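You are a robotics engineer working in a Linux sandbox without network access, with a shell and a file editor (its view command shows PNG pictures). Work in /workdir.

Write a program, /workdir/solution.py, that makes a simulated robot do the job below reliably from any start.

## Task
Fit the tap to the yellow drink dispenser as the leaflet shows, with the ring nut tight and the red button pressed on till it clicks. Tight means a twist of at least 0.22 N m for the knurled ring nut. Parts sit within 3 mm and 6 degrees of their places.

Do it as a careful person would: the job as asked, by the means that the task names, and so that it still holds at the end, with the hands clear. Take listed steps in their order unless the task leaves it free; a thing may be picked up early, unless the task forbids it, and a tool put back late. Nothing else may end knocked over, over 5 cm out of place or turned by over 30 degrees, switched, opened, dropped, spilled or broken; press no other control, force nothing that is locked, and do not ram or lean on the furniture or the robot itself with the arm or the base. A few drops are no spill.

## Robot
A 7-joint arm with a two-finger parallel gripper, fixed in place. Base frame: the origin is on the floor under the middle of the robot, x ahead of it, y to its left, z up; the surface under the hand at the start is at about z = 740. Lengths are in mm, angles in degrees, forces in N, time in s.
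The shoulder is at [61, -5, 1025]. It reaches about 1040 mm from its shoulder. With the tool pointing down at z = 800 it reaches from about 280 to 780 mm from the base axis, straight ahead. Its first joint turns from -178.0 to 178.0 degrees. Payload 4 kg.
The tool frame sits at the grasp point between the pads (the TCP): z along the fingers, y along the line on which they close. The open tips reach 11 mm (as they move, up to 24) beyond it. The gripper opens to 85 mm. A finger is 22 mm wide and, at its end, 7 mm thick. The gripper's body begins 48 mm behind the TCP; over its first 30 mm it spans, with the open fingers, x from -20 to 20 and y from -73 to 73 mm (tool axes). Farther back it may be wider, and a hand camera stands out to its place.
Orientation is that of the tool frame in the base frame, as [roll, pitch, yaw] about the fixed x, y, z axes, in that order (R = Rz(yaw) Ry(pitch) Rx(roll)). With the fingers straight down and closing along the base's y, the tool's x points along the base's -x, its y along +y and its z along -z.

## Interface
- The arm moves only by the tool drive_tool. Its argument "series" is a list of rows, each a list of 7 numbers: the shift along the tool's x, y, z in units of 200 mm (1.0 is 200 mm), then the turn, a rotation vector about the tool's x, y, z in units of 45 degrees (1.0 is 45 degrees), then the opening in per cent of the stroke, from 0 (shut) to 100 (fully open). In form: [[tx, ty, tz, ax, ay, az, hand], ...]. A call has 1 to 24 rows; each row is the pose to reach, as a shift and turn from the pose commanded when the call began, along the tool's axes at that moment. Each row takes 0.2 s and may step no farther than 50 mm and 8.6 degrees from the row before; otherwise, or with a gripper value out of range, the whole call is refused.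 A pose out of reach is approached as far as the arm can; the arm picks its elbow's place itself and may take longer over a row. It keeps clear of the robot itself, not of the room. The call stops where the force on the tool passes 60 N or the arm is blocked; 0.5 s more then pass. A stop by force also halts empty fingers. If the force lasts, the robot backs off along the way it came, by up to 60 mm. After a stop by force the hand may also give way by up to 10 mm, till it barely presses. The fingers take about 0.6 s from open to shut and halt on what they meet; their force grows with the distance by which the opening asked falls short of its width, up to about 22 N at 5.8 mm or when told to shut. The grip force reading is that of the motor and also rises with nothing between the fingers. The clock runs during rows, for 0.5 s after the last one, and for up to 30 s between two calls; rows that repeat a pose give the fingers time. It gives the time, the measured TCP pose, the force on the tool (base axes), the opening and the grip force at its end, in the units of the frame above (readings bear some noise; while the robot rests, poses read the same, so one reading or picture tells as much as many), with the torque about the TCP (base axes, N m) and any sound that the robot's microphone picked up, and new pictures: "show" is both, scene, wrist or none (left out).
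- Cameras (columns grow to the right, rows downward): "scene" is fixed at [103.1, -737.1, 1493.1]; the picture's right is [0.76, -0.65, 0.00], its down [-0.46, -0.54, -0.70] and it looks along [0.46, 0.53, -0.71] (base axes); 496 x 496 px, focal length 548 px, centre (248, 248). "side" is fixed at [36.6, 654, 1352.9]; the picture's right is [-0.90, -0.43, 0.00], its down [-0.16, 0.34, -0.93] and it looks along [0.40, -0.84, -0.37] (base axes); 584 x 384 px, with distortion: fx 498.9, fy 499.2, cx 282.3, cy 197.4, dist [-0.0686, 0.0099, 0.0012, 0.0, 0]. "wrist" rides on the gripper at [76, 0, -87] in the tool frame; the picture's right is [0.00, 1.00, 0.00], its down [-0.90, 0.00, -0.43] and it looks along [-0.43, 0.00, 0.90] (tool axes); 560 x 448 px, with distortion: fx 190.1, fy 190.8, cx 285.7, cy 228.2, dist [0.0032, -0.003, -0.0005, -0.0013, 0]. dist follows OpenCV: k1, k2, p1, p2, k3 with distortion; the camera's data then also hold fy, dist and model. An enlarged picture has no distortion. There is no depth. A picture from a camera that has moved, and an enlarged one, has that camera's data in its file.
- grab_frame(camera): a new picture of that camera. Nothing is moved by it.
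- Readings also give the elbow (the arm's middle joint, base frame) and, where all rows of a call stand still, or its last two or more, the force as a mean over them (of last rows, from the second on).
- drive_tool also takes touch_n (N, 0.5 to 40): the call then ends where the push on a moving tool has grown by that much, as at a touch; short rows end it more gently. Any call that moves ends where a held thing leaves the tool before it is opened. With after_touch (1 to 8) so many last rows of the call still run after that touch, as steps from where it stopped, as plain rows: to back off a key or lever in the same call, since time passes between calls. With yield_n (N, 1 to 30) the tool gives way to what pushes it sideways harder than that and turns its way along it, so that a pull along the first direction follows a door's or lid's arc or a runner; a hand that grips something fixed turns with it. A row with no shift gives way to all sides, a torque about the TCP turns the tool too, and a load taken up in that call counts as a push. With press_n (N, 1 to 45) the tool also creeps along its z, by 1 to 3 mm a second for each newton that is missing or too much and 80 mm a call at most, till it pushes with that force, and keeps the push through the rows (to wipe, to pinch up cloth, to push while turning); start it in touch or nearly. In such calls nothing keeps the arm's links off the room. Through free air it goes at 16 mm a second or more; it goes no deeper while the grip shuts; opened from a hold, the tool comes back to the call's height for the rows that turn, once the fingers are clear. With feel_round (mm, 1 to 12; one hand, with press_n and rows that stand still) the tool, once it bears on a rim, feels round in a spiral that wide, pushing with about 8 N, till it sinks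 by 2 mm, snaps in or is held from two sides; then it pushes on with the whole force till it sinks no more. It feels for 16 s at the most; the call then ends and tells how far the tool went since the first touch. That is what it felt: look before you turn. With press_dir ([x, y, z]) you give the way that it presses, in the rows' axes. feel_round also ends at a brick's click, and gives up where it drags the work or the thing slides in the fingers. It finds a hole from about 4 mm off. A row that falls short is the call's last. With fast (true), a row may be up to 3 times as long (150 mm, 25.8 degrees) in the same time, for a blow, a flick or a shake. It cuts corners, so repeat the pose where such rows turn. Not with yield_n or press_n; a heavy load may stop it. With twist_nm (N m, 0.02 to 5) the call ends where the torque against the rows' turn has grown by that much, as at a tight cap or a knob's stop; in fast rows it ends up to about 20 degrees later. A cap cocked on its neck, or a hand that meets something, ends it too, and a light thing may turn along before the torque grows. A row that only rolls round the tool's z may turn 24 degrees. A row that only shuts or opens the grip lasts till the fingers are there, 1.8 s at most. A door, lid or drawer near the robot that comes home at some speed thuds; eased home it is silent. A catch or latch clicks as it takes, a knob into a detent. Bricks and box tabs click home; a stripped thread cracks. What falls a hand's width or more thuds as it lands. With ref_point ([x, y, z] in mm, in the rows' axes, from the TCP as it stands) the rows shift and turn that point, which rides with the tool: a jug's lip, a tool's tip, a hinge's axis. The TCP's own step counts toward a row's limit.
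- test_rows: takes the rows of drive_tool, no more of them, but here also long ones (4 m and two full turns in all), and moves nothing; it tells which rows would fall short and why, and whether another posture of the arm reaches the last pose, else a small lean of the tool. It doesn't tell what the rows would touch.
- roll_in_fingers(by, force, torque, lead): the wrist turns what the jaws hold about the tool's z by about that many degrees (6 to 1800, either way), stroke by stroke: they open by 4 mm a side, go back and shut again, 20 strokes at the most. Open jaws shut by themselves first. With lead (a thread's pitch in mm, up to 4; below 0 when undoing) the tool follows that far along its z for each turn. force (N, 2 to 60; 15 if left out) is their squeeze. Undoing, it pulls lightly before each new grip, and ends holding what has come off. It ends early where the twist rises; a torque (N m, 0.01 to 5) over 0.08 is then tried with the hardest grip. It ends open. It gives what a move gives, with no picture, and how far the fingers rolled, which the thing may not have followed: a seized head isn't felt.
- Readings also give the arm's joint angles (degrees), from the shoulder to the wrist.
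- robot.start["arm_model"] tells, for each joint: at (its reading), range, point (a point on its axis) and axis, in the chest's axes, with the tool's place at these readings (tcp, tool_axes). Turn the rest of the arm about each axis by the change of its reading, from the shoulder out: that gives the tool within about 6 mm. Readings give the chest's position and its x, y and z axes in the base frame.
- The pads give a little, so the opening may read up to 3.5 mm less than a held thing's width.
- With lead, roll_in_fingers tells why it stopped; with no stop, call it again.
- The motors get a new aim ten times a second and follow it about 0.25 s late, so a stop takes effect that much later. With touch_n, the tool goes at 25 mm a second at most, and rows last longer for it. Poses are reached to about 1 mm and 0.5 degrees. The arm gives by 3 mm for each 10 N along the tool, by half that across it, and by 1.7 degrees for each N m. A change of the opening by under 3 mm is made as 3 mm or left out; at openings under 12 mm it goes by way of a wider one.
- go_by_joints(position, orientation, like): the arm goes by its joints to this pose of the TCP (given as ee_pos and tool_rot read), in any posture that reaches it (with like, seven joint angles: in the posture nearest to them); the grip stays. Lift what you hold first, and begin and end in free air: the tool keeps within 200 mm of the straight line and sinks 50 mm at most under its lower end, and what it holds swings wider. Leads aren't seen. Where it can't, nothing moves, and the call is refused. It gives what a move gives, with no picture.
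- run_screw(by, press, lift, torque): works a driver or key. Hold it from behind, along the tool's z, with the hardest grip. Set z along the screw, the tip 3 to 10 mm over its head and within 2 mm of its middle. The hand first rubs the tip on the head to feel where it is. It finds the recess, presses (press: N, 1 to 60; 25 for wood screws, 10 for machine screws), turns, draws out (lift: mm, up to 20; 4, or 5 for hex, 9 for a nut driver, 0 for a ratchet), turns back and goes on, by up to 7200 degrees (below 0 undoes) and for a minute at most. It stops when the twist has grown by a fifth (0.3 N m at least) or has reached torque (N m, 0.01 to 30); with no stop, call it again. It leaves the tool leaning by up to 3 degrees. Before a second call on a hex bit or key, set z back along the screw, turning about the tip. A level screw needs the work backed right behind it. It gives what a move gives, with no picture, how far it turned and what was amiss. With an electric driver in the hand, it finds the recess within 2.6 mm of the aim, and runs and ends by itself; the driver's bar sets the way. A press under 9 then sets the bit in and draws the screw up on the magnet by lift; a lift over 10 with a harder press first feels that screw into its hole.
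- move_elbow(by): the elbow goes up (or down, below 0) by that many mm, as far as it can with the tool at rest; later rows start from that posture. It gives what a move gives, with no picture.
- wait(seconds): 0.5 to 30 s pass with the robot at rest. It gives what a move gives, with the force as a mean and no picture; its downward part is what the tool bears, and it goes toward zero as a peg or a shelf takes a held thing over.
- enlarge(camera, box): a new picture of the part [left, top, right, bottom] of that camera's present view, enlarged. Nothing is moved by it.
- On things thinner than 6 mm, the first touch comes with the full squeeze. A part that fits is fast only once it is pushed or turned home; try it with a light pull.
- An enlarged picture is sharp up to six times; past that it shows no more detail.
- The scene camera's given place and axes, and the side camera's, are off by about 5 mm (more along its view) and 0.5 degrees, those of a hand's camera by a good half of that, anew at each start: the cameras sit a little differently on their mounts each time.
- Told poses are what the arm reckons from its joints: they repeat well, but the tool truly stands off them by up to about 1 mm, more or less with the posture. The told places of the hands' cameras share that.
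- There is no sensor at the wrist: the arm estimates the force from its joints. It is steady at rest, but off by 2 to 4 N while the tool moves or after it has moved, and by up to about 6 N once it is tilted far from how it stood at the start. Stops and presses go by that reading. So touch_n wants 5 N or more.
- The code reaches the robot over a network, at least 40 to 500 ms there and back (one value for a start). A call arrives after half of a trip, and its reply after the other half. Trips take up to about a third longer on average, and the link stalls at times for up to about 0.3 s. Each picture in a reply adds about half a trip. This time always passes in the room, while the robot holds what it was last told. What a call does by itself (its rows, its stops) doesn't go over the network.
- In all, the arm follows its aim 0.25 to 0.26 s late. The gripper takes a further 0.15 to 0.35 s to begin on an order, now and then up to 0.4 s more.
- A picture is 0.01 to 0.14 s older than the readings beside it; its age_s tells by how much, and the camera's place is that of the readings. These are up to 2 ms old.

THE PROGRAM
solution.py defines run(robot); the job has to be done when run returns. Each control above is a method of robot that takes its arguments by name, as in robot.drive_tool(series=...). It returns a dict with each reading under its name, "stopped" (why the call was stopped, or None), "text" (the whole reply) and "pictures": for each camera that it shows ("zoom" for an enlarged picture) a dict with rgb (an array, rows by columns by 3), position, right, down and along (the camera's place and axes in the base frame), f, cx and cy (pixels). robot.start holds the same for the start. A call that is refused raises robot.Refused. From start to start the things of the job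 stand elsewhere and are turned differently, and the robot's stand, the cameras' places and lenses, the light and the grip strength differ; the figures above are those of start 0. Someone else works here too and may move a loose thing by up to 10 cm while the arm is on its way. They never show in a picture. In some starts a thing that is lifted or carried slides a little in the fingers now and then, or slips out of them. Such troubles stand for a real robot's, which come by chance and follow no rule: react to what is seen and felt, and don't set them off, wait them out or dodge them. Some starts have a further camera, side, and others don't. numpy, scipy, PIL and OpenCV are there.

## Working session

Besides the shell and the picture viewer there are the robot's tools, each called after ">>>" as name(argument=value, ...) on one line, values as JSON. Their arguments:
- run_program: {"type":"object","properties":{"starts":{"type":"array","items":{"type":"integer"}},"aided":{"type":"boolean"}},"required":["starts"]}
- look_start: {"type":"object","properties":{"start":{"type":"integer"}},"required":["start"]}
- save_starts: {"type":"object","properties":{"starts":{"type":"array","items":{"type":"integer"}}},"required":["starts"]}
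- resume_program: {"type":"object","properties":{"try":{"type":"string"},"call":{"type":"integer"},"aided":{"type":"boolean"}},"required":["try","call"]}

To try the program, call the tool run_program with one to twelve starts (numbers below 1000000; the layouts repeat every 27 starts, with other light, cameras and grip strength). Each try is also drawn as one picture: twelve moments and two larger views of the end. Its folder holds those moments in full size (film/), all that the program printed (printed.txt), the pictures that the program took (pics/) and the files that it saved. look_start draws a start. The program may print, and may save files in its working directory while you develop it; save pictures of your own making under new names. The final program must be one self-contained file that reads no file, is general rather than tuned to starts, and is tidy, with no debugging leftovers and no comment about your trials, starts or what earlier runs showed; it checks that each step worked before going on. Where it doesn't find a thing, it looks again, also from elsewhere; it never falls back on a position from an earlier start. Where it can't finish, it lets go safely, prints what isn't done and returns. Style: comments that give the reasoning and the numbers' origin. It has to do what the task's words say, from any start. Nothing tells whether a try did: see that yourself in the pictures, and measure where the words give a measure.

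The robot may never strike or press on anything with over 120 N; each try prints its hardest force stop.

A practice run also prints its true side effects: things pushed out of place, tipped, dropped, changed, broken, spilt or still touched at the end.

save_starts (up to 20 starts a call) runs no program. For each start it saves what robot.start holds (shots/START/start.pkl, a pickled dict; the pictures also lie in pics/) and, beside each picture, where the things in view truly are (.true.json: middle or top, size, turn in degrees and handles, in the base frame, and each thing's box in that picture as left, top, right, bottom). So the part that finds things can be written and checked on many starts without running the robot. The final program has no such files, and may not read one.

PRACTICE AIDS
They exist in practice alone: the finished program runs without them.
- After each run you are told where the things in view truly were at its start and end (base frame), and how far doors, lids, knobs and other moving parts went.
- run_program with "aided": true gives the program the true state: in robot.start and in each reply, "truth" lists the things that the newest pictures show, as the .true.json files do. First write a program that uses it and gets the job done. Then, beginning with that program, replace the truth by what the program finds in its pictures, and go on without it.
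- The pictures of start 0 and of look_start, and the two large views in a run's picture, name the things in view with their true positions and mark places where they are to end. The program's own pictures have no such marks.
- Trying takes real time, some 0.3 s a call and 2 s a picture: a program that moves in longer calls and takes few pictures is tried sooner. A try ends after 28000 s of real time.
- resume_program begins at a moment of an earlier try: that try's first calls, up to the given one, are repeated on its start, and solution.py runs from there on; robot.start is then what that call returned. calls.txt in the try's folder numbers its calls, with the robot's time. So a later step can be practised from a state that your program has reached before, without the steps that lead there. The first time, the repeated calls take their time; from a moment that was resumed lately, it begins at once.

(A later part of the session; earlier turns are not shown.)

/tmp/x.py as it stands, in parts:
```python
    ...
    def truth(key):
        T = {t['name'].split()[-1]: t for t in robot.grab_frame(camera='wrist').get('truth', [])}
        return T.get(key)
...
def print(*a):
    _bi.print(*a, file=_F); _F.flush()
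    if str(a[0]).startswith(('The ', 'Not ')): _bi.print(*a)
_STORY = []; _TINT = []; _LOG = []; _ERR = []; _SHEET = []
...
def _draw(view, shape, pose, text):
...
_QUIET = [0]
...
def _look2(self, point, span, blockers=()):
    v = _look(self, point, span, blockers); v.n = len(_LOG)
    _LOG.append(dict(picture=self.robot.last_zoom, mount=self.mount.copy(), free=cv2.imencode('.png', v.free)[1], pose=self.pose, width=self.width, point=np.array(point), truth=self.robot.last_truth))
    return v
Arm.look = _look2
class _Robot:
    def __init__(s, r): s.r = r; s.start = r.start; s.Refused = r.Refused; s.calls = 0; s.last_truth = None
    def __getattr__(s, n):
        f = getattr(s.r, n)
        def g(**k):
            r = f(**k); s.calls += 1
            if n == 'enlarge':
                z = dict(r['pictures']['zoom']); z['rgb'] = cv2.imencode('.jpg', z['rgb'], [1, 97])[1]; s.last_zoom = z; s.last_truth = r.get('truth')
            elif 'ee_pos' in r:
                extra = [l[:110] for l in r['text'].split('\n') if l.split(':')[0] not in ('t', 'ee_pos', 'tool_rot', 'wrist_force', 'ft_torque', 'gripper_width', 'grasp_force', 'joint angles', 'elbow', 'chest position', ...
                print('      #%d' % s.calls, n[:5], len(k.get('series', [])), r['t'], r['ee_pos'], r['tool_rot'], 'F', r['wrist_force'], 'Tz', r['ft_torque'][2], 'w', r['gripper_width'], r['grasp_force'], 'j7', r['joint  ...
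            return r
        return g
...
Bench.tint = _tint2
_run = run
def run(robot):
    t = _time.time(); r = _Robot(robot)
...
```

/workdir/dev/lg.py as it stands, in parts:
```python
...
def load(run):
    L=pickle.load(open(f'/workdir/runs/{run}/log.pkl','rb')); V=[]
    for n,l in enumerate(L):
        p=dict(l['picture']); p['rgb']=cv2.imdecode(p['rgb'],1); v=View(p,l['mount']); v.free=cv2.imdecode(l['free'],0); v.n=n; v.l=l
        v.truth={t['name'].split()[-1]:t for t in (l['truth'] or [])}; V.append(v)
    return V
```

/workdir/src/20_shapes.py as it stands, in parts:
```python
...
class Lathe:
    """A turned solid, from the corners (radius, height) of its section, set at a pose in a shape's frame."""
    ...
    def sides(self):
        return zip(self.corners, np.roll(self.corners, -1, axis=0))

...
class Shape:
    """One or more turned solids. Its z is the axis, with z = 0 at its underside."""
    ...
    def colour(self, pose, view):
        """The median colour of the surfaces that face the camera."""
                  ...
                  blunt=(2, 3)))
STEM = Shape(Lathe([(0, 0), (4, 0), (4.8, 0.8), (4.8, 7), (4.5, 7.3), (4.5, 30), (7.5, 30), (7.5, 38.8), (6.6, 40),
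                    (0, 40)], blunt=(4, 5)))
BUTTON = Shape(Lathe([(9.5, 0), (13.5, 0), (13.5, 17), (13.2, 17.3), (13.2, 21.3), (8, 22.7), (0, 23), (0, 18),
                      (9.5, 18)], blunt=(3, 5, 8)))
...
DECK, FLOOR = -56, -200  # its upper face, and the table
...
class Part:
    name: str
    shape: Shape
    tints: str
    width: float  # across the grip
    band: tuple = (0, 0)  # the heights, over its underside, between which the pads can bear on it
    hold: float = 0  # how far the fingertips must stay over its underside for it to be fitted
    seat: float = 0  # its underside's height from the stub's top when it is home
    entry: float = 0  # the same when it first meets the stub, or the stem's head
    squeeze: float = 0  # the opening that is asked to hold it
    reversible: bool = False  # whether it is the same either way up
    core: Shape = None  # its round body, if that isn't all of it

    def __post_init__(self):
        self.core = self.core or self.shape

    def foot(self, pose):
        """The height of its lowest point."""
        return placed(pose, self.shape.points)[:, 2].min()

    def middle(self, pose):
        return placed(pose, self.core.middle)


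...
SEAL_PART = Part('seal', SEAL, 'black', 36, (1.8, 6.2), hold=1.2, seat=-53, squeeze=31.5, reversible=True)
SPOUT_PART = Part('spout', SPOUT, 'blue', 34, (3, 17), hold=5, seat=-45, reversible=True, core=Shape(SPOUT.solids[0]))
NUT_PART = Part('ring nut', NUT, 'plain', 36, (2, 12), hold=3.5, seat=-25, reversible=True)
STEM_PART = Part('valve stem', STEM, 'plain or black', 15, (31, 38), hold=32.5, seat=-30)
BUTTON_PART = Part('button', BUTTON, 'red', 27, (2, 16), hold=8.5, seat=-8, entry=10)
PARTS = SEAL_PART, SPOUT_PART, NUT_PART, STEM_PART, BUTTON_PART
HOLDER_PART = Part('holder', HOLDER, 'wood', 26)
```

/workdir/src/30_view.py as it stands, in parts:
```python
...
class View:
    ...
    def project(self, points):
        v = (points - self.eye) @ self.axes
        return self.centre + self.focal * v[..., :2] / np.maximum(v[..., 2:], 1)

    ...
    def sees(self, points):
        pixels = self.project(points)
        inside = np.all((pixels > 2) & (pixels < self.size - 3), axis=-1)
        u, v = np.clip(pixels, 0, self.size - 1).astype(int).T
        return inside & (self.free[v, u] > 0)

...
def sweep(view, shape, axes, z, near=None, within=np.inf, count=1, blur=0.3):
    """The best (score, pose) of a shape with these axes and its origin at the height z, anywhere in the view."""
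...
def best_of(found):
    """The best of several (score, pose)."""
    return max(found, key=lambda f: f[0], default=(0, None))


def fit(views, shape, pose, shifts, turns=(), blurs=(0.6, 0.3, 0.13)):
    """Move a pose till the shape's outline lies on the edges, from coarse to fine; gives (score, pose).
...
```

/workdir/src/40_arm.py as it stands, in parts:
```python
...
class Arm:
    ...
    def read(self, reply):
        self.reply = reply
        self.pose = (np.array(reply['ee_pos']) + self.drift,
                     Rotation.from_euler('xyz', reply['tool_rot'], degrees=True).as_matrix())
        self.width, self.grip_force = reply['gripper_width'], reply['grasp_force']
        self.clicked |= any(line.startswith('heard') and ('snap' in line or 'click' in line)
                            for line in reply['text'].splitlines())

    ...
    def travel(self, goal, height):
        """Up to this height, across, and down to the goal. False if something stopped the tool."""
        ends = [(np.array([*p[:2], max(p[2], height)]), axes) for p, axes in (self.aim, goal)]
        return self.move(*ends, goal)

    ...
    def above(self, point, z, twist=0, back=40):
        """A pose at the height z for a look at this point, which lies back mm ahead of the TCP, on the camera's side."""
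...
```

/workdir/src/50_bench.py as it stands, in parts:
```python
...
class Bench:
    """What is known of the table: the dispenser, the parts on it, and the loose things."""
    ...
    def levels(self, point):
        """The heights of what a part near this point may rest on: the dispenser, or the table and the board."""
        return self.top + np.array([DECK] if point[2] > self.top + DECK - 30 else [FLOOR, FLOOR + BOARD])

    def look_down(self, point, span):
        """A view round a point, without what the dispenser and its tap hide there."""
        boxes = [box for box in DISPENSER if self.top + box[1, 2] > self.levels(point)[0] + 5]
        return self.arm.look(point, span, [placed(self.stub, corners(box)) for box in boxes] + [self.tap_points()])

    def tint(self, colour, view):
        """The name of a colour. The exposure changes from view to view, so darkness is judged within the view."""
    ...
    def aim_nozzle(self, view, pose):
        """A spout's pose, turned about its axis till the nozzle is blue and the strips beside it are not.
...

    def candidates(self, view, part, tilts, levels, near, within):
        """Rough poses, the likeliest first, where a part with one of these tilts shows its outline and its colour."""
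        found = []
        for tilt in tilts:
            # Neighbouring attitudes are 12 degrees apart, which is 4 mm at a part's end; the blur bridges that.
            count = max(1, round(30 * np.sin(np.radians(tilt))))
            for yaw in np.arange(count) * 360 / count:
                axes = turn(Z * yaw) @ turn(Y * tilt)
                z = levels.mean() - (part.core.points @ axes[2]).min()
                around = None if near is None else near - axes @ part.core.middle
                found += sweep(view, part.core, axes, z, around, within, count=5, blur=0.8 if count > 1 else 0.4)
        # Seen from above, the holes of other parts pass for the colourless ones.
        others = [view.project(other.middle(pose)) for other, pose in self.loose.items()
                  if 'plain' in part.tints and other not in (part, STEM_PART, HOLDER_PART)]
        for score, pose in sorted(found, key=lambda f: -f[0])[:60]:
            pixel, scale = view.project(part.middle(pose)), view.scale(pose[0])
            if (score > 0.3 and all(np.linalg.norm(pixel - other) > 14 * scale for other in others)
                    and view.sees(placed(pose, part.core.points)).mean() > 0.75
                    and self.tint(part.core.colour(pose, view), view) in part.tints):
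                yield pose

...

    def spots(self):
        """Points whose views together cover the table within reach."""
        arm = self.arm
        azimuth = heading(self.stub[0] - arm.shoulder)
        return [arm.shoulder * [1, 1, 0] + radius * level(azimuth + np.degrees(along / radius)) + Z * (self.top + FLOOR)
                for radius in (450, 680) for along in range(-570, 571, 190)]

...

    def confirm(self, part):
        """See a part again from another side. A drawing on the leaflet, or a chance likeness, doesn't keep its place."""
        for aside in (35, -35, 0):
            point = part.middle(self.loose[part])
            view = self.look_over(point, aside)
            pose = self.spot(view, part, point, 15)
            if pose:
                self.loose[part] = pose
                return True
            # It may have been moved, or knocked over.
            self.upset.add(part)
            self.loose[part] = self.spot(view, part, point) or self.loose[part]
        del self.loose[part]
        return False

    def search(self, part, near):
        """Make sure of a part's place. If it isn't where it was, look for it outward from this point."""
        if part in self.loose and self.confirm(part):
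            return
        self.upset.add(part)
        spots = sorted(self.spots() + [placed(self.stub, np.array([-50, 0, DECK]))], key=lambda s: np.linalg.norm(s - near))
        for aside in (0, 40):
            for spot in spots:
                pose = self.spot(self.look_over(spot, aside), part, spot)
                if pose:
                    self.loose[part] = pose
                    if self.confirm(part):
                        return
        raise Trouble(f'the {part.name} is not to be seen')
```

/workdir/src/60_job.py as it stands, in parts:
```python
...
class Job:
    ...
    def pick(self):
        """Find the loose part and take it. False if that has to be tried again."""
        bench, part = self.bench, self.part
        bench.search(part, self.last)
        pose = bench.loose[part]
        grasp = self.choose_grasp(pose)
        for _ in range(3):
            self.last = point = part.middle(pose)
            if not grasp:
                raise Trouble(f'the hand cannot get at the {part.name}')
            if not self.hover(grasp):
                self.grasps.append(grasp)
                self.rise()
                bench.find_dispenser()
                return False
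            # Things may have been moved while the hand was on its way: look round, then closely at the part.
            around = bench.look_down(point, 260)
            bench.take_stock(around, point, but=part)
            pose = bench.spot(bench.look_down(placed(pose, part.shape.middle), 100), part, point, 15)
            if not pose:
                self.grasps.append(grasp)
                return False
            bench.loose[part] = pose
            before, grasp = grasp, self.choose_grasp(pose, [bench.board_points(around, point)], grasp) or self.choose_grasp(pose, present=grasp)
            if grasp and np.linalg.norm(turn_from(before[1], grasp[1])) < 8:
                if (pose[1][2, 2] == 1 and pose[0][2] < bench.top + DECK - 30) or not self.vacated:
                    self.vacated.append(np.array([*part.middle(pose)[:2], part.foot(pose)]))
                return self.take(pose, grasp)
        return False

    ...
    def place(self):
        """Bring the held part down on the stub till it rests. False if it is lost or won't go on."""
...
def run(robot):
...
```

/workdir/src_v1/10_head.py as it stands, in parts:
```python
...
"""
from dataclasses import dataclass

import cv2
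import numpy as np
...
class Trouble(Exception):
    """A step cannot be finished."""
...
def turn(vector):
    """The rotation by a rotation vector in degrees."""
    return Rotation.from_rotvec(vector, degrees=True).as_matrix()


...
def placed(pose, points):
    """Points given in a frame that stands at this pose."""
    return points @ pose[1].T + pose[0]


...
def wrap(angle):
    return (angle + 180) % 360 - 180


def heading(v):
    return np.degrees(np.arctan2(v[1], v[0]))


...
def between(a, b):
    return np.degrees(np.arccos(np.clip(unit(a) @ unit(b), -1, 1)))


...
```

```bash
cd /workdir && cp -r src src_v2 && python - <<'E'
p='src/20_shapes.py'; s=open(p).read()
a=s.index('STEM = Shape('); b=s.index('BUTTON = Shape(')
s=s[:a]+'''STEM = Shape(Lathe([(0, 0), (3.4, 0), (4.8, 2), (4.8, 7), (4.8, 24.5), (4.1, 24.5), (4.1, 30), (7.5, 30), (7.5, 39),
                    (6.6, 40), (0, 40)], blunt=(2, 4, 6, 8)))
'''+s[b:]
s=s.replace('''    reversible: bool = False  # whether it is the same either way up
''','''    reversible: bool = False  # whether it is the same either way up
    falls: tuple = (20, 40, 90)  # the tilts near which it may come to rest after a fall
''')
s=s.replace("hold=32.5, seat=-30)","hold=32.5, seat=-30, falls=(85, 180))")
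s=s.replace("hold=8.5, seat=-8, entry=10)","hold=8.5, seat=-8, entry=10, falls=(20, 90, 170))")
open(p,'w').write(s)

p='src/50_bench.py'; s=open(p).read()
a=s.index('    def candidates('); b=s.index('    def spots(')
s=s[:a]+'''    def candidates(self, view, part, tilt, near, within):
        """Rough poses, the likeliest first, where a part at this tilt shows its outline and its colour."""
        found = []
        # Neighbouring attitudes are 12 degrees apart, which is 4 mm at a part's end; the blur bridges that.
        count = max(1, round(30 * np.sin(np.radians(tilt))))
        for yaw in np.arange(count) * 360 / count:
            axes = turn(Z * yaw) @ turn(Y * tilt)
            z = self.levels(near).mean() - (part.core.points @ axes[2]).min()
            found += sweep(view, part.core, axes, z, near - axes @ part.core.middle, within, 5, 0.6 if count > 1 else 0.4)
        # Seen from above, the holes of other parts pass for the colourless ones.
        others = [view.project(other.middle(pose)) for other, pose in self.loose.items()
                  if 'plain' in part.tints and other not in (part, STEM_PART, HOLDER_PART)]
        for score, pose in sorted(found, key=lambda f: -f[0])[:60]:
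            pixel, scale = view.project(part.middle(pose)), view.scale(pose[0])
            if (score > 0.25 and all(np.linalg.norm(pixel - other) > 14 * scale for other in others)
                    and view.sees(placed(pose, part.core.points)).mean() > 0.75
                    and self.tint(part.core.colour(pose, view), view) in part.tints):
                yield self.aim_nozzle(view, pose) if part is SPOUT_PART else pose

    def rest(self, views, part, pose, z):
        """The best (score, pose) of a part that is seen near this pose, keeps its tilt, and rests at the height z."""
        ray = part.middle(pose) - views[0].eye
        start = pose[0] + ray * (z - part.foot(pose)) / ray[2], pose[1]
        turns = [Z * 2.5] * bool(part is SPOUT_PART or abs(pose[1][2, 2]) < 0.999)
        return fit(views, part.shape, start, (X, Y), turns, blurs=(1.0, 0.5, 0.25, 0.13))

    def prop(self, views, part, pose):
        """The best (score, pose) of a part that is seen near this pose and may lean on something."""
        score, pose = fit(views, part.shape, pose, (X, Y, Z * 2), [pose[1][:, k] * 4 for k in (0, 1)], (1.0, 0.5, 0.25))
        if part.reversible and pose[1][2, 2] < 0:
            pose = placed(pose, part.core.middle * 2), pose[1] @ turn(X * 180)
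        if part is not SPOUT_PART:
            pose = pose[0], turn(Z * heading(pose[1][:, 2])) @ turn(Y * between(pose[1][:, 2], Z))  # with a level y
        return score - 0.05, pose  # with more freedom anything fits a little better

    def spot(self, views, part, point, within=np.inf):
        """The pose of a part in views round this point, or None. It takes two views to tell how far a part leans."""
        found = []
        for tilt in (0,) + part.falls * (part in self.upset):
            score, pose = best_of([self.rest(views, part, pose, z) for view in views
                                   for pose in islice(self.candidates(view, part, tilt, point, within), 4)
                                   for z in self.levels(point)])
            found.append((score - 0.02 * (tilt > 0), pose))
            if pose and tilt and len(views) > 1:
                found.append(self.prop(views, part, pose))
        score, pose = best_of(found)
        self.scores = found
        # The grey stem scores as little as 0.45 when it lies on a grey table; chance gives about 0.3.
        return pose if score > (0.4 if part in self.upset else 0.48) else None

    def follow(self, view, part):
        """The pose of a part in a close view, if it still lies as it did within 15 mm of where it was, or None."""
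        pose = self.loose[part]
        score, pose = best_of([self.rest([view], part, start, part.foot(pose))
                               for _, start in sweep(view, part.core, pose[1], pose[0][2], pose[0], 15, count=2, blur=0.5)])
        return pose if score > 0.4 and self.tint(part.core.colour(pose, view), view) in part.tints else None

    def take_stock(self, view, point, but=None):
        """Note the loose things in a view round this point. One that isn't seen is still avoided where it was."""
        for part in (SPOUT_PART, BUTTON_PART, SEAL_PART, NUT_PART, HOLDER_PART, STEM_PART):
            if part in self.fitted or part is but:
                continue
            known = part.middle(self.loose[part]) if part in self.loose else None
            pose = self.spot([view], part, known, 15) if known is not None and view.sees(known[None])[0] else None
            pose = pose or self.spot([view], part, point)
            if pose:
                self.loose[part] = pose

    def look_over(self, point, aside=0, span=340):
        """A view round this point. It is aslant, since from straight above the lamp glares on the parts and the stem
        is a mere disc, and it is from the side away from the dispenser, which would hide things, or aside from that."""
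        arm = self.arm
        away = wrap(heading(point - placed(self.stub, -85 * X)) - heading(point - arm.shoulder))
        arm.opening = 85
        arm.travel(arm.above(point, self.safe + 12, np.clip(away, -110, 110) + aside, back=-70), self.safe)
        return self.look_down(point, span)

'''+s[b:]
a=s.index('    def confirm('); b=s.index('    def search(')
s=s[:a]+'''    def confirm(self, part):
        """Measure a part from two sides. A drawing on the leaflet, or a chance likeness, doesn't fit both at once."""
        for asides in ((-45, 45), (45, 0, -45)):
            point = part.middle(self.loose[part])
            views = [self.look_over(point, aside, 150) for aside in asides]
            views = [view for view in views if view.sees(placed(self.loose[part], part.core.points)).mean() > 0.5]
            pose = self.spot(views, part, point, 25)
            if pose:
                self.loose[part] = pose
                return True
            # It may have been moved, or knocked over.
            self.upset.add(part)
            self.loose[part] = self.spot([self.look_down(point, 340)], part, point) or self.loose[part]
        del self.loose[part]
        return False

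'''+s[b:]
s=s.replace("pose = self.spot(self.look_over(spot, aside), part, spot)","pose = self.spot([self.look_over(spot, aside)], part, spot)")
open(p,'w').write(s)
p='src/10_head.py'; s=open(p).read()
s=s.replace("from dataclasses import dataclass\n","from dataclasses import dataclass\nfrom itertools import islice\n")
open(p,'w').write(s)
p='src/60_job.py'; s=open(p).read()
s=s.replace("pose = bench.spot(bench.look_down(placed(pose, part.shape.middle), 100), part, point, 15)","pose = bench.follow(bench.look_down(placed(pose, part.shape.middle), 100), part)")
s=s.replace("pose[1][2, 2] == 1 and","pose[1][2, 2] > 0.999 and")
open(p,'w').write(s)
E
cat > dev/t9.py <<'E'
exec(open('dev/lg.py').read())
import os
from multiprocessing import Pool
KEY=dict(zip(('seal','spout','nut','stem','button'),PARTS))
def job(run):
    V=load(run); out=[]; ims=[]; groups={}
    for v in V:
        if 'tag' not in v.l: continue
        key,kind=v.l['tag']; T=v.truth.get(key)
        if not T or T['centre'][2]<700: continue
        groups.setdefault((key,tuple(T['centre']),T['tilt']),[]).append(v)
    for (key,c,tilt),vs in groups.items():
        part=KEY[key]; c=np.array(c,float)
        b=Bench(None); b.stub,b.top,b.white=next(v.l['bench'] for v in vs[::-1]+V[::-1] if 'bench' in v.l); b.upset={part}
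        for name,views,w in (('one',vs[:1],np.inf),('two',vs[1:3] if len(vs)>2 else vs,25)):
            if name=='two' and len(views)<2: continue
            t=time.time(); q=b.spot(views,part,c,w)
            out.append('%s %s tilt %d %s: '%(run[1:3]+run[9:],key,tilt,name)+' '.join('%.2f@%.0f/%.0f'%(s,between(p[1][:,2],Z),np.linalg.norm(placed(p,part.shape.middle)-c)) for s,p in sorted(b.scores,key=lambda f:-f[0])[:4] if p)+' %.0fs'%(time.time()-t))
    return out
runs=[r for r in sorted(os.listdir('runs')) if r[:3] in('022','023') and os.path.exists(f'runs/{r}/log.pkl')]
with Pool(2) as P: R=P.map(job,runs,1)
for o in R: print('\n'.join(o))
E
OMP_NUM_THREADS=1 python dev/t9.py
```

```text
2227 seal tilt 0 one: 0.34@40/98 11s
2227 seal tilt 0 two: 0.11@90/18 0.10@26/33 0.10@83/15 0.07@40/12 6s
2227 spout tilt 180 one: 0.86@0/2 0.75@20/4 0.68@40/6 0.34@90/20 13s
2227 spout tilt 180 two: 0.87@0/2 0.74@14/3 0.71@20/5 0.71@21/3 12s
2227 nut tilt 33 one: 0.64@40/9 0.58@90/130 0.50@20/16 11s
2227 nut tilt 33 two: 0.71@33/1 0.48@40/3 0.39@17/5 0.39@20/8 11s
2227 stem tilt 85 one: 0.54@180/118 0.42@0/115 0.33@85/76 4s
2227 stem tilt 85 two: 0.35@86/3 0.35@85/2 0.34@180/23 0.32@176/17 5s
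2227 button tilt 0 one: 0.85@0/2 0.76@20/8 0.75@170/7 0.44@90/3 6s
2227 button tilt 0 two: 0.87@0/2 0.77@20/5 0.74@16/5 0.73@179/1 7s
2228 seal tilt 0 one: 0.92@0/9 0.83@20/6 0.73@40/19 0.29@90/17 11s
2228 seal tilt 0 two: 0.91@0/1 0.79@19/3 0.79@20/6 0.79@21/2 10s
2228 spout tilt 0 one: 0.88@0/2 0.72@20/5 0.58@40/17 12s
2228 spout tilt 0 two: 0.88@0/2 0.75@10/2 0.67@20/5 0.63@23/6 12s
2228 stem tilt 85 one: 0.64@85/2 0.49@180/58 0.43@0/19 4s
2228 stem tilt 85 two: 0.56@85/2 0.56@84/3 0.38@178/32 0.36@180/30 5s
2229 seal tilt 180 one: 0.64@40/73 0.60@20/72 0.48@90/78 12s
2229 seal tilt 180 two: 0.57@0/0 0.53@14/3 0.51@14/3 0.46@20/6 9s
2229 spout tilt 180 one: 0.86@0/1 0.58@20/10 0.53@40/14 0.35@90/37 18s
2229 spout tilt 180 two: 0.85@0/1 0.59@29/17 0.52@33/3 0.51@20/6 12s
2229 nut tilt 0 one: 0.87@0/0 0.84@20/5 0.75@40/4 0.65@90/135 11s
2229 nut tilt 0 two: 0.86@0/1 0.70@19/14 0.70@45/5 0.70@28/4 10s
2229 stem tilt 0 one: 0.68@0/0 0.46@180/5 0.30@85/13 4s
2229 stem tilt 0 two: 0.72@0/0 0.48@170/18 0.37@129/13 0.37@180/9 4s
2229 button tilt 90 one: 0.69@20/12 0.65@90/1 0.64@170/9 0.52@0/8 6s
2229 button tilt 90 two: 0.67@90/0 0.64@91/2 0.59@20/1 0.55@170/3 7s
2231 seal tilt 180 one: 0.90@0/1 0.80@20/6 0.70@40/10 0.32@90/14 12s
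2231 seal tilt 180 two: 0.87@0/1 0.78@16/2 0.74@20/6 0.71@24/3 10s
2232 seal tilt 43 one: 0.70@40/8 0.65@20/13 0.62@0/10 0.41@90/4 12s
2232 seal tilt 43 two: 0.73@40/2 0.73@42/2 0.62@20/4 0.59@14/2 10s
2232 spout tilt 0 one: 0.86@0/3 0.63@20/7 0.55@40/10 16s
2232 spout tilt 0 two: 0.84@0/2 0.68@24/2 0.67@22/2 0.55@20/7 11s
2232 nut tilt 0 one: 0.87@0/7 0.84@20/3 0.76@40/4 0.68@90/161 10s
2232 nut tilt 0 two: 0.87@0/2 0.67@20/2 0.66@27/2 0.66@32/4 11s
2232 stem tilt 85 one: 0.64@85/3 0.38@0/149 0.38@180/156 3s
2232 stem tilt 85 two: 0.52@85/2 0.52@84/2 5s
2327 stem tilt 0 one: 0.55@0/2 0.31@85/17 0.17@180/8 6s
2327 stem tilt 85 one: 0.54@85/2 0.49@180/29 0.45@0/30 3s
2327 stem tilt 85 two: 0.48@85/3 0.45@84/3 0.36@0/18 0.32@174/19 4s
2327 button tilt 0 one: 0.89@0/2 0.50@20/3 0.43@170/7 0.42@90/5 8s
2327 button tilt 90 one: 0.62@20/3 0.56@170/6 0.50@90/7 7s
2327 button tilt 90 two: 0.61@90/3 0.58@90/3 0.57@20/4 0.55@12/3 6s
2328 stem tilt 0 one: 0.66@0/1 0.40@85/20 0.19@180/11 6s
2328 stem tilt 85 one: 0.50@85/10 0.49@0/31 0.44@180/29 4s
2328 stem tilt 85 two: 0.46@85/4 0.41@85/3 0.32@180/19 0.31@177/20 4s
2335 stem tilt 0 one: 0.60@0/1 0.34@85/18 0.23@180/15 6s
2335 stem tilt 85 one: 0.52@0/30 0.48@85/2 0.38@180/28 4s
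2335 stem tilt 85 two: 0.44@85/1 0.42@175/20 0.41@84/2 0.35@180/25 4s
2335 button tilt 0 one: 0.90@0/1 0.42@20/6 0.41@170/9 0.37@90/8 8s
2335 button tilt 90 one: 0.63@20/7 0.56@170/10 0.49@90/9 7s
2335 button tilt 90 two: 0.60@20/3 0.60@90/1 0.58@13/1 0.58@91/2 6s
```

```bash
cd /workdir && grep -n "falls=" src/20_shapes.py; sed -n '/    def confirm/,$p' src/50_bench.py; awk '/> take valve/{f=1} f{print} /> let_go valve/{exit}' runs/024_start27/trace.txt | cut -c1-190; grep -h "stopped\|left the\|slip" runs/023_start28/trace.txt | cut -c1-260 | head
```

```text
150:STEM_PART = Part('valve stem', STEM, 'plain or black', 15, (31, 38), hold=32.5, seat=-30, falls=(85, 180))
151:BUTTON_PART = Part('button', BUTTON, 'red', 27, (2, 16), hold=8.5, seat=-8, entry=10, falls=(20, 90, 170))
    def confirm(self, part):
        """Measure a part from two sides. A drawing on the leaflet, or a chance likeness, doesn't fit both at once."""
        for asides in ((-45, 45), (45, 0, -45)):
            point = part.middle(self.loose[part])
            views = [self.look_over(point, aside, 150) for aside in asides]
            views = [view for view in views if view.sees(placed(self.loose[part], part.core.points)).mean() > 0.5]
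            pose = self.spot(views, part, point, 25)
            if pose:
                self.loose[part] = pose
                return True
            # It may have been moved, or knocked over.
            self.upset.add(part)
            self.loose[part] = self.spot([self.look_down(point, 340)], part, point) or self.loose[part]
        del self.loose[part]
        return False

    def search(self, part, near):
        """Make sure of a part's place. If it isn't where it was, look for it outward from this point."""
        if part in self.loose and self.confirm(part):
            return
        self.upset.add(part)
        spots = sorted(self.spots() + [placed(self.stub, np.array([-50, 0, DECK]))], key=lambda s: np.linalg.norm(s - near))
        for aside in (0, 40):
            for spot in spots:
                pose = self.spot([self.look_over(spot, aside)], part, spot)
                if pose:
                    self.loose[part] = pose
                    if self.confirm(part):
                        return
        raise Trouble(f'the {part.name} is not to be seen')


  > take valve stem #287
      #288 drive 3 476.9 [437.8, -569.0, 804.0] [179.6, 0.2, -149.8] F [-1.0, 0.2, 1.7] Tz -0.05 w 27.6 0.1 j7 -78.4
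      #289 drive 2 478.0 [438.1, -568.9, 805.0] [179.6, 0.2, -149.9] F [-0.8, 0.5, 1.7] Tz -0.1 w 27.6 0.0 j7 -78.4
      #290 drive 2 479.0 [438.0, -569.3, 804.8] [-179.8, 0.0, -150.2] F [-1.6, 0.5, 0.5] Tz -0.08 w 27.6 0.1 j7 -78.4
      #291 drive 5 480.7 [437.9, -568.5, 795.6] [-179.8, 0.0, -150.2] F [-0.1, -0.5, 1.6] Tz -0.06 w 27.6 0.1 j7 -78.2
      #292 drive 2 482.1 [437.9, -568.6, 795.7] [-179.8, 0.0, -150.2] F [-0.1, -0.5, 1.9] Tz -0.06 w 14.8 22.6 j7 -78.2
      #293 drive 4 483.6 [437.4, -569.7, 813.4] [-179.8, 0.0, -150.2] F [0.8, 1.8, 1.3] Tz -0.18 w 14.8 23.1 j7 -78.7
      #294 drive 2 484.7 [437.6, -568.9, 849.2] [-179.8, 0.0, -150.3] F [-1.2, 1.4, 0.1] Tz -0.06 w 14.8 22.6 j7 -79.8
  > inspect valve stem #294
    fit 61 stem 0.64 [ 438.73 -568.78  791.23] tilt 0.0 yaw -0.1
    fit 61 stem 0.44 [ 435.41 -570.95  790.82] tilt 8.1 yaw -0.4
    fit 61 stem 0.61 [ 441.92 -566.94  788.98] tilt 2.9 yaw -0.1
  < inspect True [ 0.11  0.24 56.63] axis [ 0. -0. -1.] x [-0.87 -0.5   0.  ] n 4
  < take True
  < pick True
  > place valve stem #295
      #296 drive 19 490.0 [603.3, -162.3, 1007.2] [-179.9, 0.0, -50.3] F [1.5, 0.5, 0.8] Tz -0.07 w 14.8 22.6 j7 -22.0
  > inspect valve stem #296
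    fit 62 stem 0.63 [ 603.42 -161.9   949.68] tilt 0.5 yaw 99.9
    fit 62 stem 0.46 [ 603.85 -162.56  945.62] tilt 6.9 yaw 99.7
    fit 62 stem 0.48 [ 602.63 -160.36  947.4 ] tilt 8.7 yaw 99.6
  < inspect True [-0.13 -0.1  56.8 ] axis [ 0. -0. -1.] x [-0.87 -0.5   0.  ] n 5
  > measure_stub  #298
    fit 63 stub 0.78 [ 643.57 -211.19  939.87] tilt 0.0 yaw -50.0
  < measure_stub True [ 643.57 -211.19  939.87] -49.8 
      #299 drive 3 492.5 [642.5, -210.6, 1001.3] [-179.9, -0.2, -49.9] F [1.0, 2.3, 1.5] Tz -0.13 w 14.8 23.3 j7 -20.3
      #300 drive 2 493.6 [642.6, -210.5, 1002.5] [-179.9, -0.2, -49.8] F [1.2, 1.9, 1.1] Tz -0.1 w 14.8 22.5 j7 -20.3
      #301 drive 2 494.6 [642.6, -210.5, 1002.3] [-179.9, -0.2, -49.8] F [1.2, 1.9, 1.1] Tz -0.1 w 14.8 22.8 j7 -20.3
      #302 drive 2 495.7 [643.4, -210.9, 1002.0] [-179.9, -0.2, -49.9] F [1.1, 2.2, 0.5] Tz -0.15 w 14.8 22.9 j7 -20.4
  > inspect valve stem #302
    fit 64 stem 0.63 [ 644.47 -211.44  945.73] tilt 0.5 yaw 100.3
    fit 64 stem 0.53 [ 646.66 -214.02  943.95] tilt 8.2 yaw 100.0
    fit 64 stem 0.60 [ 641.61 -208.4   942.18] tilt 2.7 yaw 100.3
  < inspect True [-0.09  0.04 56.77] axis [ 0. -0. -1.] x [-0.87 -0.5  -0.  ] n 6
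      #304 drive 2 497.6 [642.7, -210.2, 999.2] [-179.9, -0.2, -50.3] F [1.1, 1.3, 1.8] Tz 0.0 w 14.8 22.8 j7 -20.7
      #305 drive 2 498.7 [642.2, -210.4, 999.8] [-179.6, 0.0, -50.0] F [0.7, 0.9, 0.0] Tz -0.05 w 14.8 22.9 j7 -20.2
  > lower valve stem #305
      #306 drive 13 501.9 [642.5, -211.1, 965.8] [-179.7, -0.1, -49.9] F [1.3, -0.8, 3.1] Tz -0.04 w 14.8 22.4 j7 -19.4
  < lower True
  < place True
  > let_go valve stem #306
      #11 drive 13 16.6 [244.5, -326.9, 964.4] [-179.8, 0.2, -60.9] F [1.6, 0.1, 2.2] Tz 0.07 w 0.0 23.6 j7 1.0 stopped in row 9: the force on the tool changed by as much as was asked; the commanded pose now lies on the ro
      #57 drive 5 119.2 [-52.5, -640.5, 763.6] [179.8, -54.6, -7.7] F [0.8, -1.2, 0.5] Tz 0.12 w 14.9 30.6 j7 116.7 stopped in row 4: the force on the tool changed by as much as was asked; the commanded pose now lies on the ro
      #58 drive 5 120.8 [-52.5, -641.1, 763.6] [180.0, -54.5, -7.2] F [1.0, -0.5, 0.2] Tz -0.19 w 14.9 31.1 j7 116.4 stopped in row 4: the force on the tool changed by as much as was asked; the commanded pose now lies on the ro
      #59 drive 5 122.6 [-52.7, -640.8, 763.4] [179.9, -55.1, -7.6] F [1.9, -0.8, -0.2] Tz -0.07 w 14.9 30.6 j7 116.6 stopped in row 5: the force on the tool changed by as much as was asked; the commanded pose now lies on the ro
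      #92 drive 14 189.4 [-50.4, -640.3, 843.6] [179.9, -34.9, -7.5] F [0.7, -2.3, 0.6] Tz -0.01 w 0.0 22.9 j7 107.9 heard: thud stopped in row 4: the held thing left the tool; the commanded pose is now the measured one
      #93 drive 20 193.6 [-50.9, -640.6, 803.8] [179.5, -34.9, -7.2] F [1.4, -0.1, 1.1] Tz -0.17 w 0.0 22.6 j7 110.1 stopped in row 17: the force on the tool changed by as much as was asked; the commanded pose now lies on the r
      #94 drive 16 195.2 [-50.4, -640.8, 803.5] [-179.8, -34.6, -7.6] F [0.9, -0.9, 1.4] Tz -0.11 w 0.0 21.5 j7 109.5 stopped in row 5: the force on the tool changed by as much as was asked; the commanded pose now lies on the ro
      #95 drive 16 196.9 [-51.2, -640.8, 803.1] [179.6, -34.8, -7.3] F [2.0, -1.3, 0.0] Tz -0.04 w 0.0 20.9 j7 110.0 stopped in row 5: the force on the tool changed by as much as was asked; the commanded pose now lies on the ro
```

```bash
cd /workdir && python - <<'E'
p='src/20_shapes.py'; s=open(p).read()
s=s.replace("falls=(20, 90, 170))","falls=(90, 180))")
open(p,'w').write(s)
p='src/50_bench.py'; s=open(p).read()
a=s.index('    def search(')
s=s[:a]+'''    def search(self, part, near):
        """Make sure of a part's place. If it isn't where it was, look for it outward from this point."""
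        if part in self.loose and self.confirm(part):
            return
        self.upset.add(part)
        deck = placed(self.stub, np.array([-50, 0, DECK]))
        below = np.array([*near[:2], self.top + FLOOR])
        spots = sorted([deck, below] + self.spots(), key=lambda spot: np.linalg.norm(spot - near))
        for aside in (0, 40):
            leads = []  # places that have been checked in vain
            for spot in spots:
                view = self.look_over(spot, aside)
                for _ in range(3):
                    pose = self.spot([view], part, spot, but=leads)
                    if not pose:
                        break
                    leads.append(part.middle(pose))
                    self.loose[part] = pose
                    if self.confirm(part):
                        return
        raise Trouble(f'the {part.name} is not to be seen')


'''
s=s.replace("def candidates(self, view, part, tilt, near, within):","def candidates(self, view, part, tilt, near, within, but):")
s=s.replace('''        others = [view.project(other.middle(pose)) for other, pose in self.loose.items()
                  if 'plain' in part.tints and other not in (part, STEM_PART, HOLDER_PART)]
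''','''        others = [*but] + [other.middle(pose) for other, pose in self.loose.items()
                           if 'plain' in part.tints and other not in (part, STEM_PART, HOLDER_PART)]
''')
s=s.replace("all(np.linalg.norm(pixel - other) > 14 * scale for other in others)","all(np.linalg.norm(pixel - view.project(other)) > 14 * scale for other in others)")
s=s.replace("def spot(self, views, part, point, within=np.inf):","def spot(self, views, part, point, within=np.inf, but=()):")
s=s.replace("self.candidates(view, part, tilt, point, within), 4)","self.candidates(view, part, tilt, point, within, but), 4)")
s=s.replace("        self.scores = found\n","        self.scores = found  # DEV\n")
open(p,'w').write(s)

p='dev/debug.py'; s=open(p).read()
s=s.replace("""            r = f(**k); s.calls += 1
""","""            r = s.mischief(f, k) if n == 'drive_tool' and _DROPS else f(**k); s.calls += 1; s.t = r.get('t', s.t)
""")
s=s.replace("s.calls = 0; s.last_truth = None","s.calls = 0; s.last_truth = None; s.t = 0; s.due = None; s.rng = np.random.default_rng(int(abs(r.start['pictures']['scene']['position'][0]) * 1000))")
s=s.replace("class _Robot:\n","""_DROPS = list(globals().get('_DROPS', [])); _JOB = []
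class _Robot:
    def mischief(s, f, k):
        job = _JOB[0]; rows = np.array(k['series'])
        if not job.held or job.part.name not in _DROPS: s.due = None; return f(**k)
        if s.due is None: s.due = s.t + s.rng.uniform(*globals().get('_WHEN', (3, 10)))
        n = int((s.due - s.t) / 0.2)
        if n >= len(rows) or not rows[:, :6].any(): return f(**k)
        n = max(n, 1); _DROPS.remove(job.part.name); s.due = None
        rows = np.vstack([rows[:n], rows[n - 1:n], rows[n - 1:n]]); rows[n:, 6] = (job.part.width + 7) / 0.85
        r = dict(f(**dict(k, series=rows.tolist()))); r['stopped'] = 'dropped'
        s.r.drive_tool(series=[[0] * 6 + [job.arm.opening / 0.85]] * 8); r['gripper_width'] = job.arm.opening; r['grasp_force'] = 0.1
        T = [t for c in ('scene', 'wrist') for t in s.r.grab_frame(camera=c).get('truth', []) if t['name'].split()[-1] == job.part.name.split()[-1]]
        _STORY.append('DROP(z%.0f %s)' % (r['ee_pos'][2], T and '%s t%s' % ([int(c) for c in T[0]['centre']], T[0]['tilt']))); print('  DROP', _STORY[-1])
        return r
""")
s=s.replace("_run = run\n","""_init = Job.__init__
def _init2(self, robot): _JOB.append(self); _init(self, robot)
Job.__init__ = _init2
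_spot = Bench.spot
def _spot2(self, views, part, *a, **k):
    _QUIET[0] += 1
    try: r = _spot(self, views, part, *a, **k)
    finally: _QUIET[0] -= 1
    sc = [(s, p) for s, p in sorted(self.scores, key=lambda f: -f[0]) if p]
    if sc: print('    spot', [v.n for v in views], part.name, *['%.2f@%.0f%s' % (s, between(p[1][:, 2], Z), part.middle(p).round().astype(int)) for s, p in sc[:3]])
    if sc and len(views) > 1:
        for v in views: _draw(v, part.shape, sc[0][1], '%d %s %.2f' % (v.n, part.name, sc[0][0]))
    return r
Bench.spot = _spot2
_run = run
""")
s=s.replace("truth=self.robot.last_truth))","truth=self.robot.last_truth, bench=(_JOB[0].bench.stub, _JOB[0].bench.top, _JOB[0].bench.white), part=_JOB[0].part.name))")
open(p,'w').write(s)
E
cat > tools/drops.sh <<'E'
# usage: drops.sh "['seal', 'button']" [when]
cd /workdir; (echo; echo "_DROPS = $1"; [ -n "$2" ] && echo "_WHEN = $2"; cat dev/debug.py) > /tmp/x.py; sh tools/build.sh /tmp/x.py
E
sh tools/drops.sh "['seal','spout','ring nut','valve stem','button']"
```

```text
1509 solution.py
```

>>> run_program(starts=[36,37,38,40], aided=true)

```text
start 36: the program ran to its end; ended at 4399 s after 2655 calls; force stops 0; side effects: none; picture: runs/025_start36/film.png
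truly, at the start (base frame, mm): drink dispenser middle [459.0, -67.0, 840.0], turned -47.0 degrees; tap seal middle [385.0, -296.0, 752.0], turned -95.0 degrees; tap spout middle [443.0, -323.0, 758.0], turned -95.0 degrees; valve stem middle [499.0, -471.0, 760.0], turned -106.0 degrees; knurled ring nut middle [393.0, -464.0, 747.0], turned 60.0 degrees; tap button middle [509.0, -357.0, 759.0], turned 126.0 degrees; dispenser leaflet middle [772.0, -144.0, 873.0], turned -92.0 degrees; tap parts board middle [444.0, -339.0, 752.0], turned -95.0 degrees
truly, at the end (base frame, mm): drink dispenser middle [462.0, -68.0, 840.0], turned -46.0 degrees; tap seal middle [521.0, -129.0, 891.0], turned -81.0 degrees; tap spout middle [530.0, -140.0, 905.0], turned -51.0 degrees; valve stem middle [499.0, -471.0, 760.0], turned -106.0 degrees; knurled ring nut middle [521.0, -130.0, 922.0], turned -28.0 degrees; tap button middle [509.0, -357.0, 759.0], turned 126.0 degrees; dispenser leaflet middle [772.0, -144.0, 873.0], turned -92.0 degrees; tap parts board middle [444.0, -339.0, 752.0], turned -95.0 degrees
Not finished: the ring nut will not go on. Still to be fitted: ring nut, valve stem, button.
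pick DROP(z979 [409, -264, 752] t0) place! pick! ok pick DROP(z974 [526, -139, 905] t0) place! on_stub | pick DROP(z983 [472, -338, 755] t180) place! pick place on_stub drive_home! on_stub drive_home! on_stub drive_home! on_stub drive_home! on_stub drive_home! on_stub drive_home! on_stub drive_home! on_stub drive_home! on_stub drive_home! on_stub drive_home!
END real 2955 s, 2646 calls, 230 looks

start 37: the program ran to its end; ended at 914 s after 560 calls; force stops 0; side effects: none; picture: runs/025_start37/film.png
truly, at the start (base frame, mm): drink dispenser middle [265.0, -489.0, 840.0], turned -48.0 degrees; tap seal middle [93.0, -520.0, 752.0], turned -135.0 degrees; tap spout middle [119.0, -578.0, 758.0], turned -135.0 degrees; valve stem middle [38.0, -692.0, 760.0], turned -136.0 degrees; knurled ring nut middle [3.0, -659.0, 747.0], turned -46.0 degrees; tap button middle [165.0, -622.0, 759.0], turned 172.0 degrees
truly, at the end (base frame, mm): drink dispenser middle [267.0, -489.0, 840.0], turned -50.0 degrees; tap seal middle [322.0, -554.0, 891.0], turned -95.0 degrees; tap spout middle [331.0, -564.0, 905.0], turned -50.0 degrees; valve stem middle [300.0, -530.0, 904.0], turned 171.0 degrees; knurled ring nut middle [322.0, -554.0, 922.0], turned 2.0 degrees; tap button middle [165.0, -622.0, 759.0], turned 172.0 degrees; dispenser leaflet middle [563.0, -605.0, 873.0], turned -144.0 degrees; tap parts board middle [109.0, -590.0, 752.0], turned -135.0 degrees
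Not finished: the valve stem will not go on. Still to be fitted: valve stem, button.
pick DROP(z981 [234, -516, 888] t0) place! on_stub! ok pick DROP(z978 [255, -494, 894] t180) place! on_stub! ok pick DROP(z983 [267, -519, 891] t0) place! on_stub! ok pick DROP(z1007 [300, -530, 904] t0) place! on_stub retake! on_stub retake! on_stub retake! on_stub retake! on_stub retake! on_stub retake! on_stub retake! on_stub retake! on_stub retake! on_stub retake! on_stub retake!
END real 531 s, 548 calls, 122 looks

start 38: the program ran to its end; ended at 2446 s after 545 calls; force stops 0; side effects: none; picture: runs/025_start38/film.png
truly, at the start (base frame, mm): drink dispenser middle [432.0, -95.0, 840.0], turned -80.0 degrees; tap seal middle [400.0, -352.0, 752.0], turned -92.0 degrees; tap spout middle [460.0, -376.0, 758.0], turned -92.0 degrees; valve stem middle [448.0, -434.0, 768.0], turned 157.0 degrees; knurled ring nut middle [440.0, -512.0, 747.0], turned -114.0 degrees; tap button middle [513.0, -368.0, 759.0], turned -139.0 degrees; tap parts board middle [461.0, -392.0, 752.0], turned -92.0 degrees
truly, at the end (base frame, mm): drink dispenser middle [432.0, -95.0, 840.0], turned -80.0 degrees; tap seal middle [439.0, -149.0, 890.0], turned 152.0 degrees; tap spout middle [460.0, -376.0, 758.0], turned -91.0 degrees; valve stem middle [448.0, -434.0, 768.0], turned 157.0 degrees; knurled ring nut middle [440.0, -512.0, 747.0], turned -114.0 degrees; tap button middle [513.0, -368.0, 759.0], turned -139.0 degrees; tap parts board middle [461.0, -392.0, 752.0], turned -91.0 degrees
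truly, parts that move: brown mailer right front ear turns from 90 (shut) to 0 (open) degrees: -0 at the start, -0 to -0 on the way, -0 at the end; brown mailer front wall turns from 90 (shut) to 0 (open) degrees: 0 at the start, 0 to 0 on the way, 0 at the end
Not finished: the seal will not go on. Still to be fitted: seal, spout, ring nut, valve stem, button.
pick DROP(z974 [439, -149, 890] t6) place! on_stub! pick! pick! pick! pick! pick! pick! pick! pick! pick! pick! pick!
END real 2091 s, 542 calls, 281 looks

start 40: the program ran to its end; ended at 1229 s after 635 calls; force stops 0; side effects: none; picture: runs/025_start40/film.png
truly, at the start (base frame, mm): drink dispenser middle [328.0, -333.0, 840.0], turned -156.0 degrees; tap seal middle [95.0, -444.0, 752.0], turned -136.0 degrees; tap spout middle [121.0, -502.0, 758.0], turned -136.0 degrees; valve stem middle [62.0, -665.0, 760.0], turned -135.0 degrees; knurled ring nut middle [18.0, -625.0, 747.0], turned 124.0 degrees; tap button middle [180.0, -532.0, 759.0], turned -136.0 degrees; tap parts board middle [111.0, -515.0, 752.0], turned -136.0 degrees
truly, at the end (base frame, mm): drink dispenser middle [329.0, -336.0, 840.0], turned -158.0 degrees; tap seal middle [250.0, -368.0, 891.0], turned 65.0 degrees; tap spout middle [236.0, -373.0, 905.0], turned -159.0 degrees; valve stem middle [250.0, -368.0, 930.0], turned 72.0 degrees; knurled ring nut middle [250.0, -368.0, 922.0], turned 107.0 degrees; tap button middle [250.0, -368.0, 944.0], turned -137.0 degrees; dispenser leaflet middle [471.0, -653.0, 873.0], turned -125.0 degrees; tap parts board middle [111.0, -515.0, 752.0], turned -136.0 degrees
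The tap is fitted.
pick DROP(z942 [94, -444, 752] t0) place! pick! ok pick DROP(z977 [331, -334, 894] t180) place! on_stub! ok pick DROP(z983 [78, -505, 766] t90) place! pick! pick place! set_down pick place! set_down ok pick place! DROP(z1021 [72, -452, 755] t85) set_down pick place! set_down ok pick DROP(z998 [181, -532, 759] t0) place! ok
END real 773 s, 620 calls, 154 looks
```

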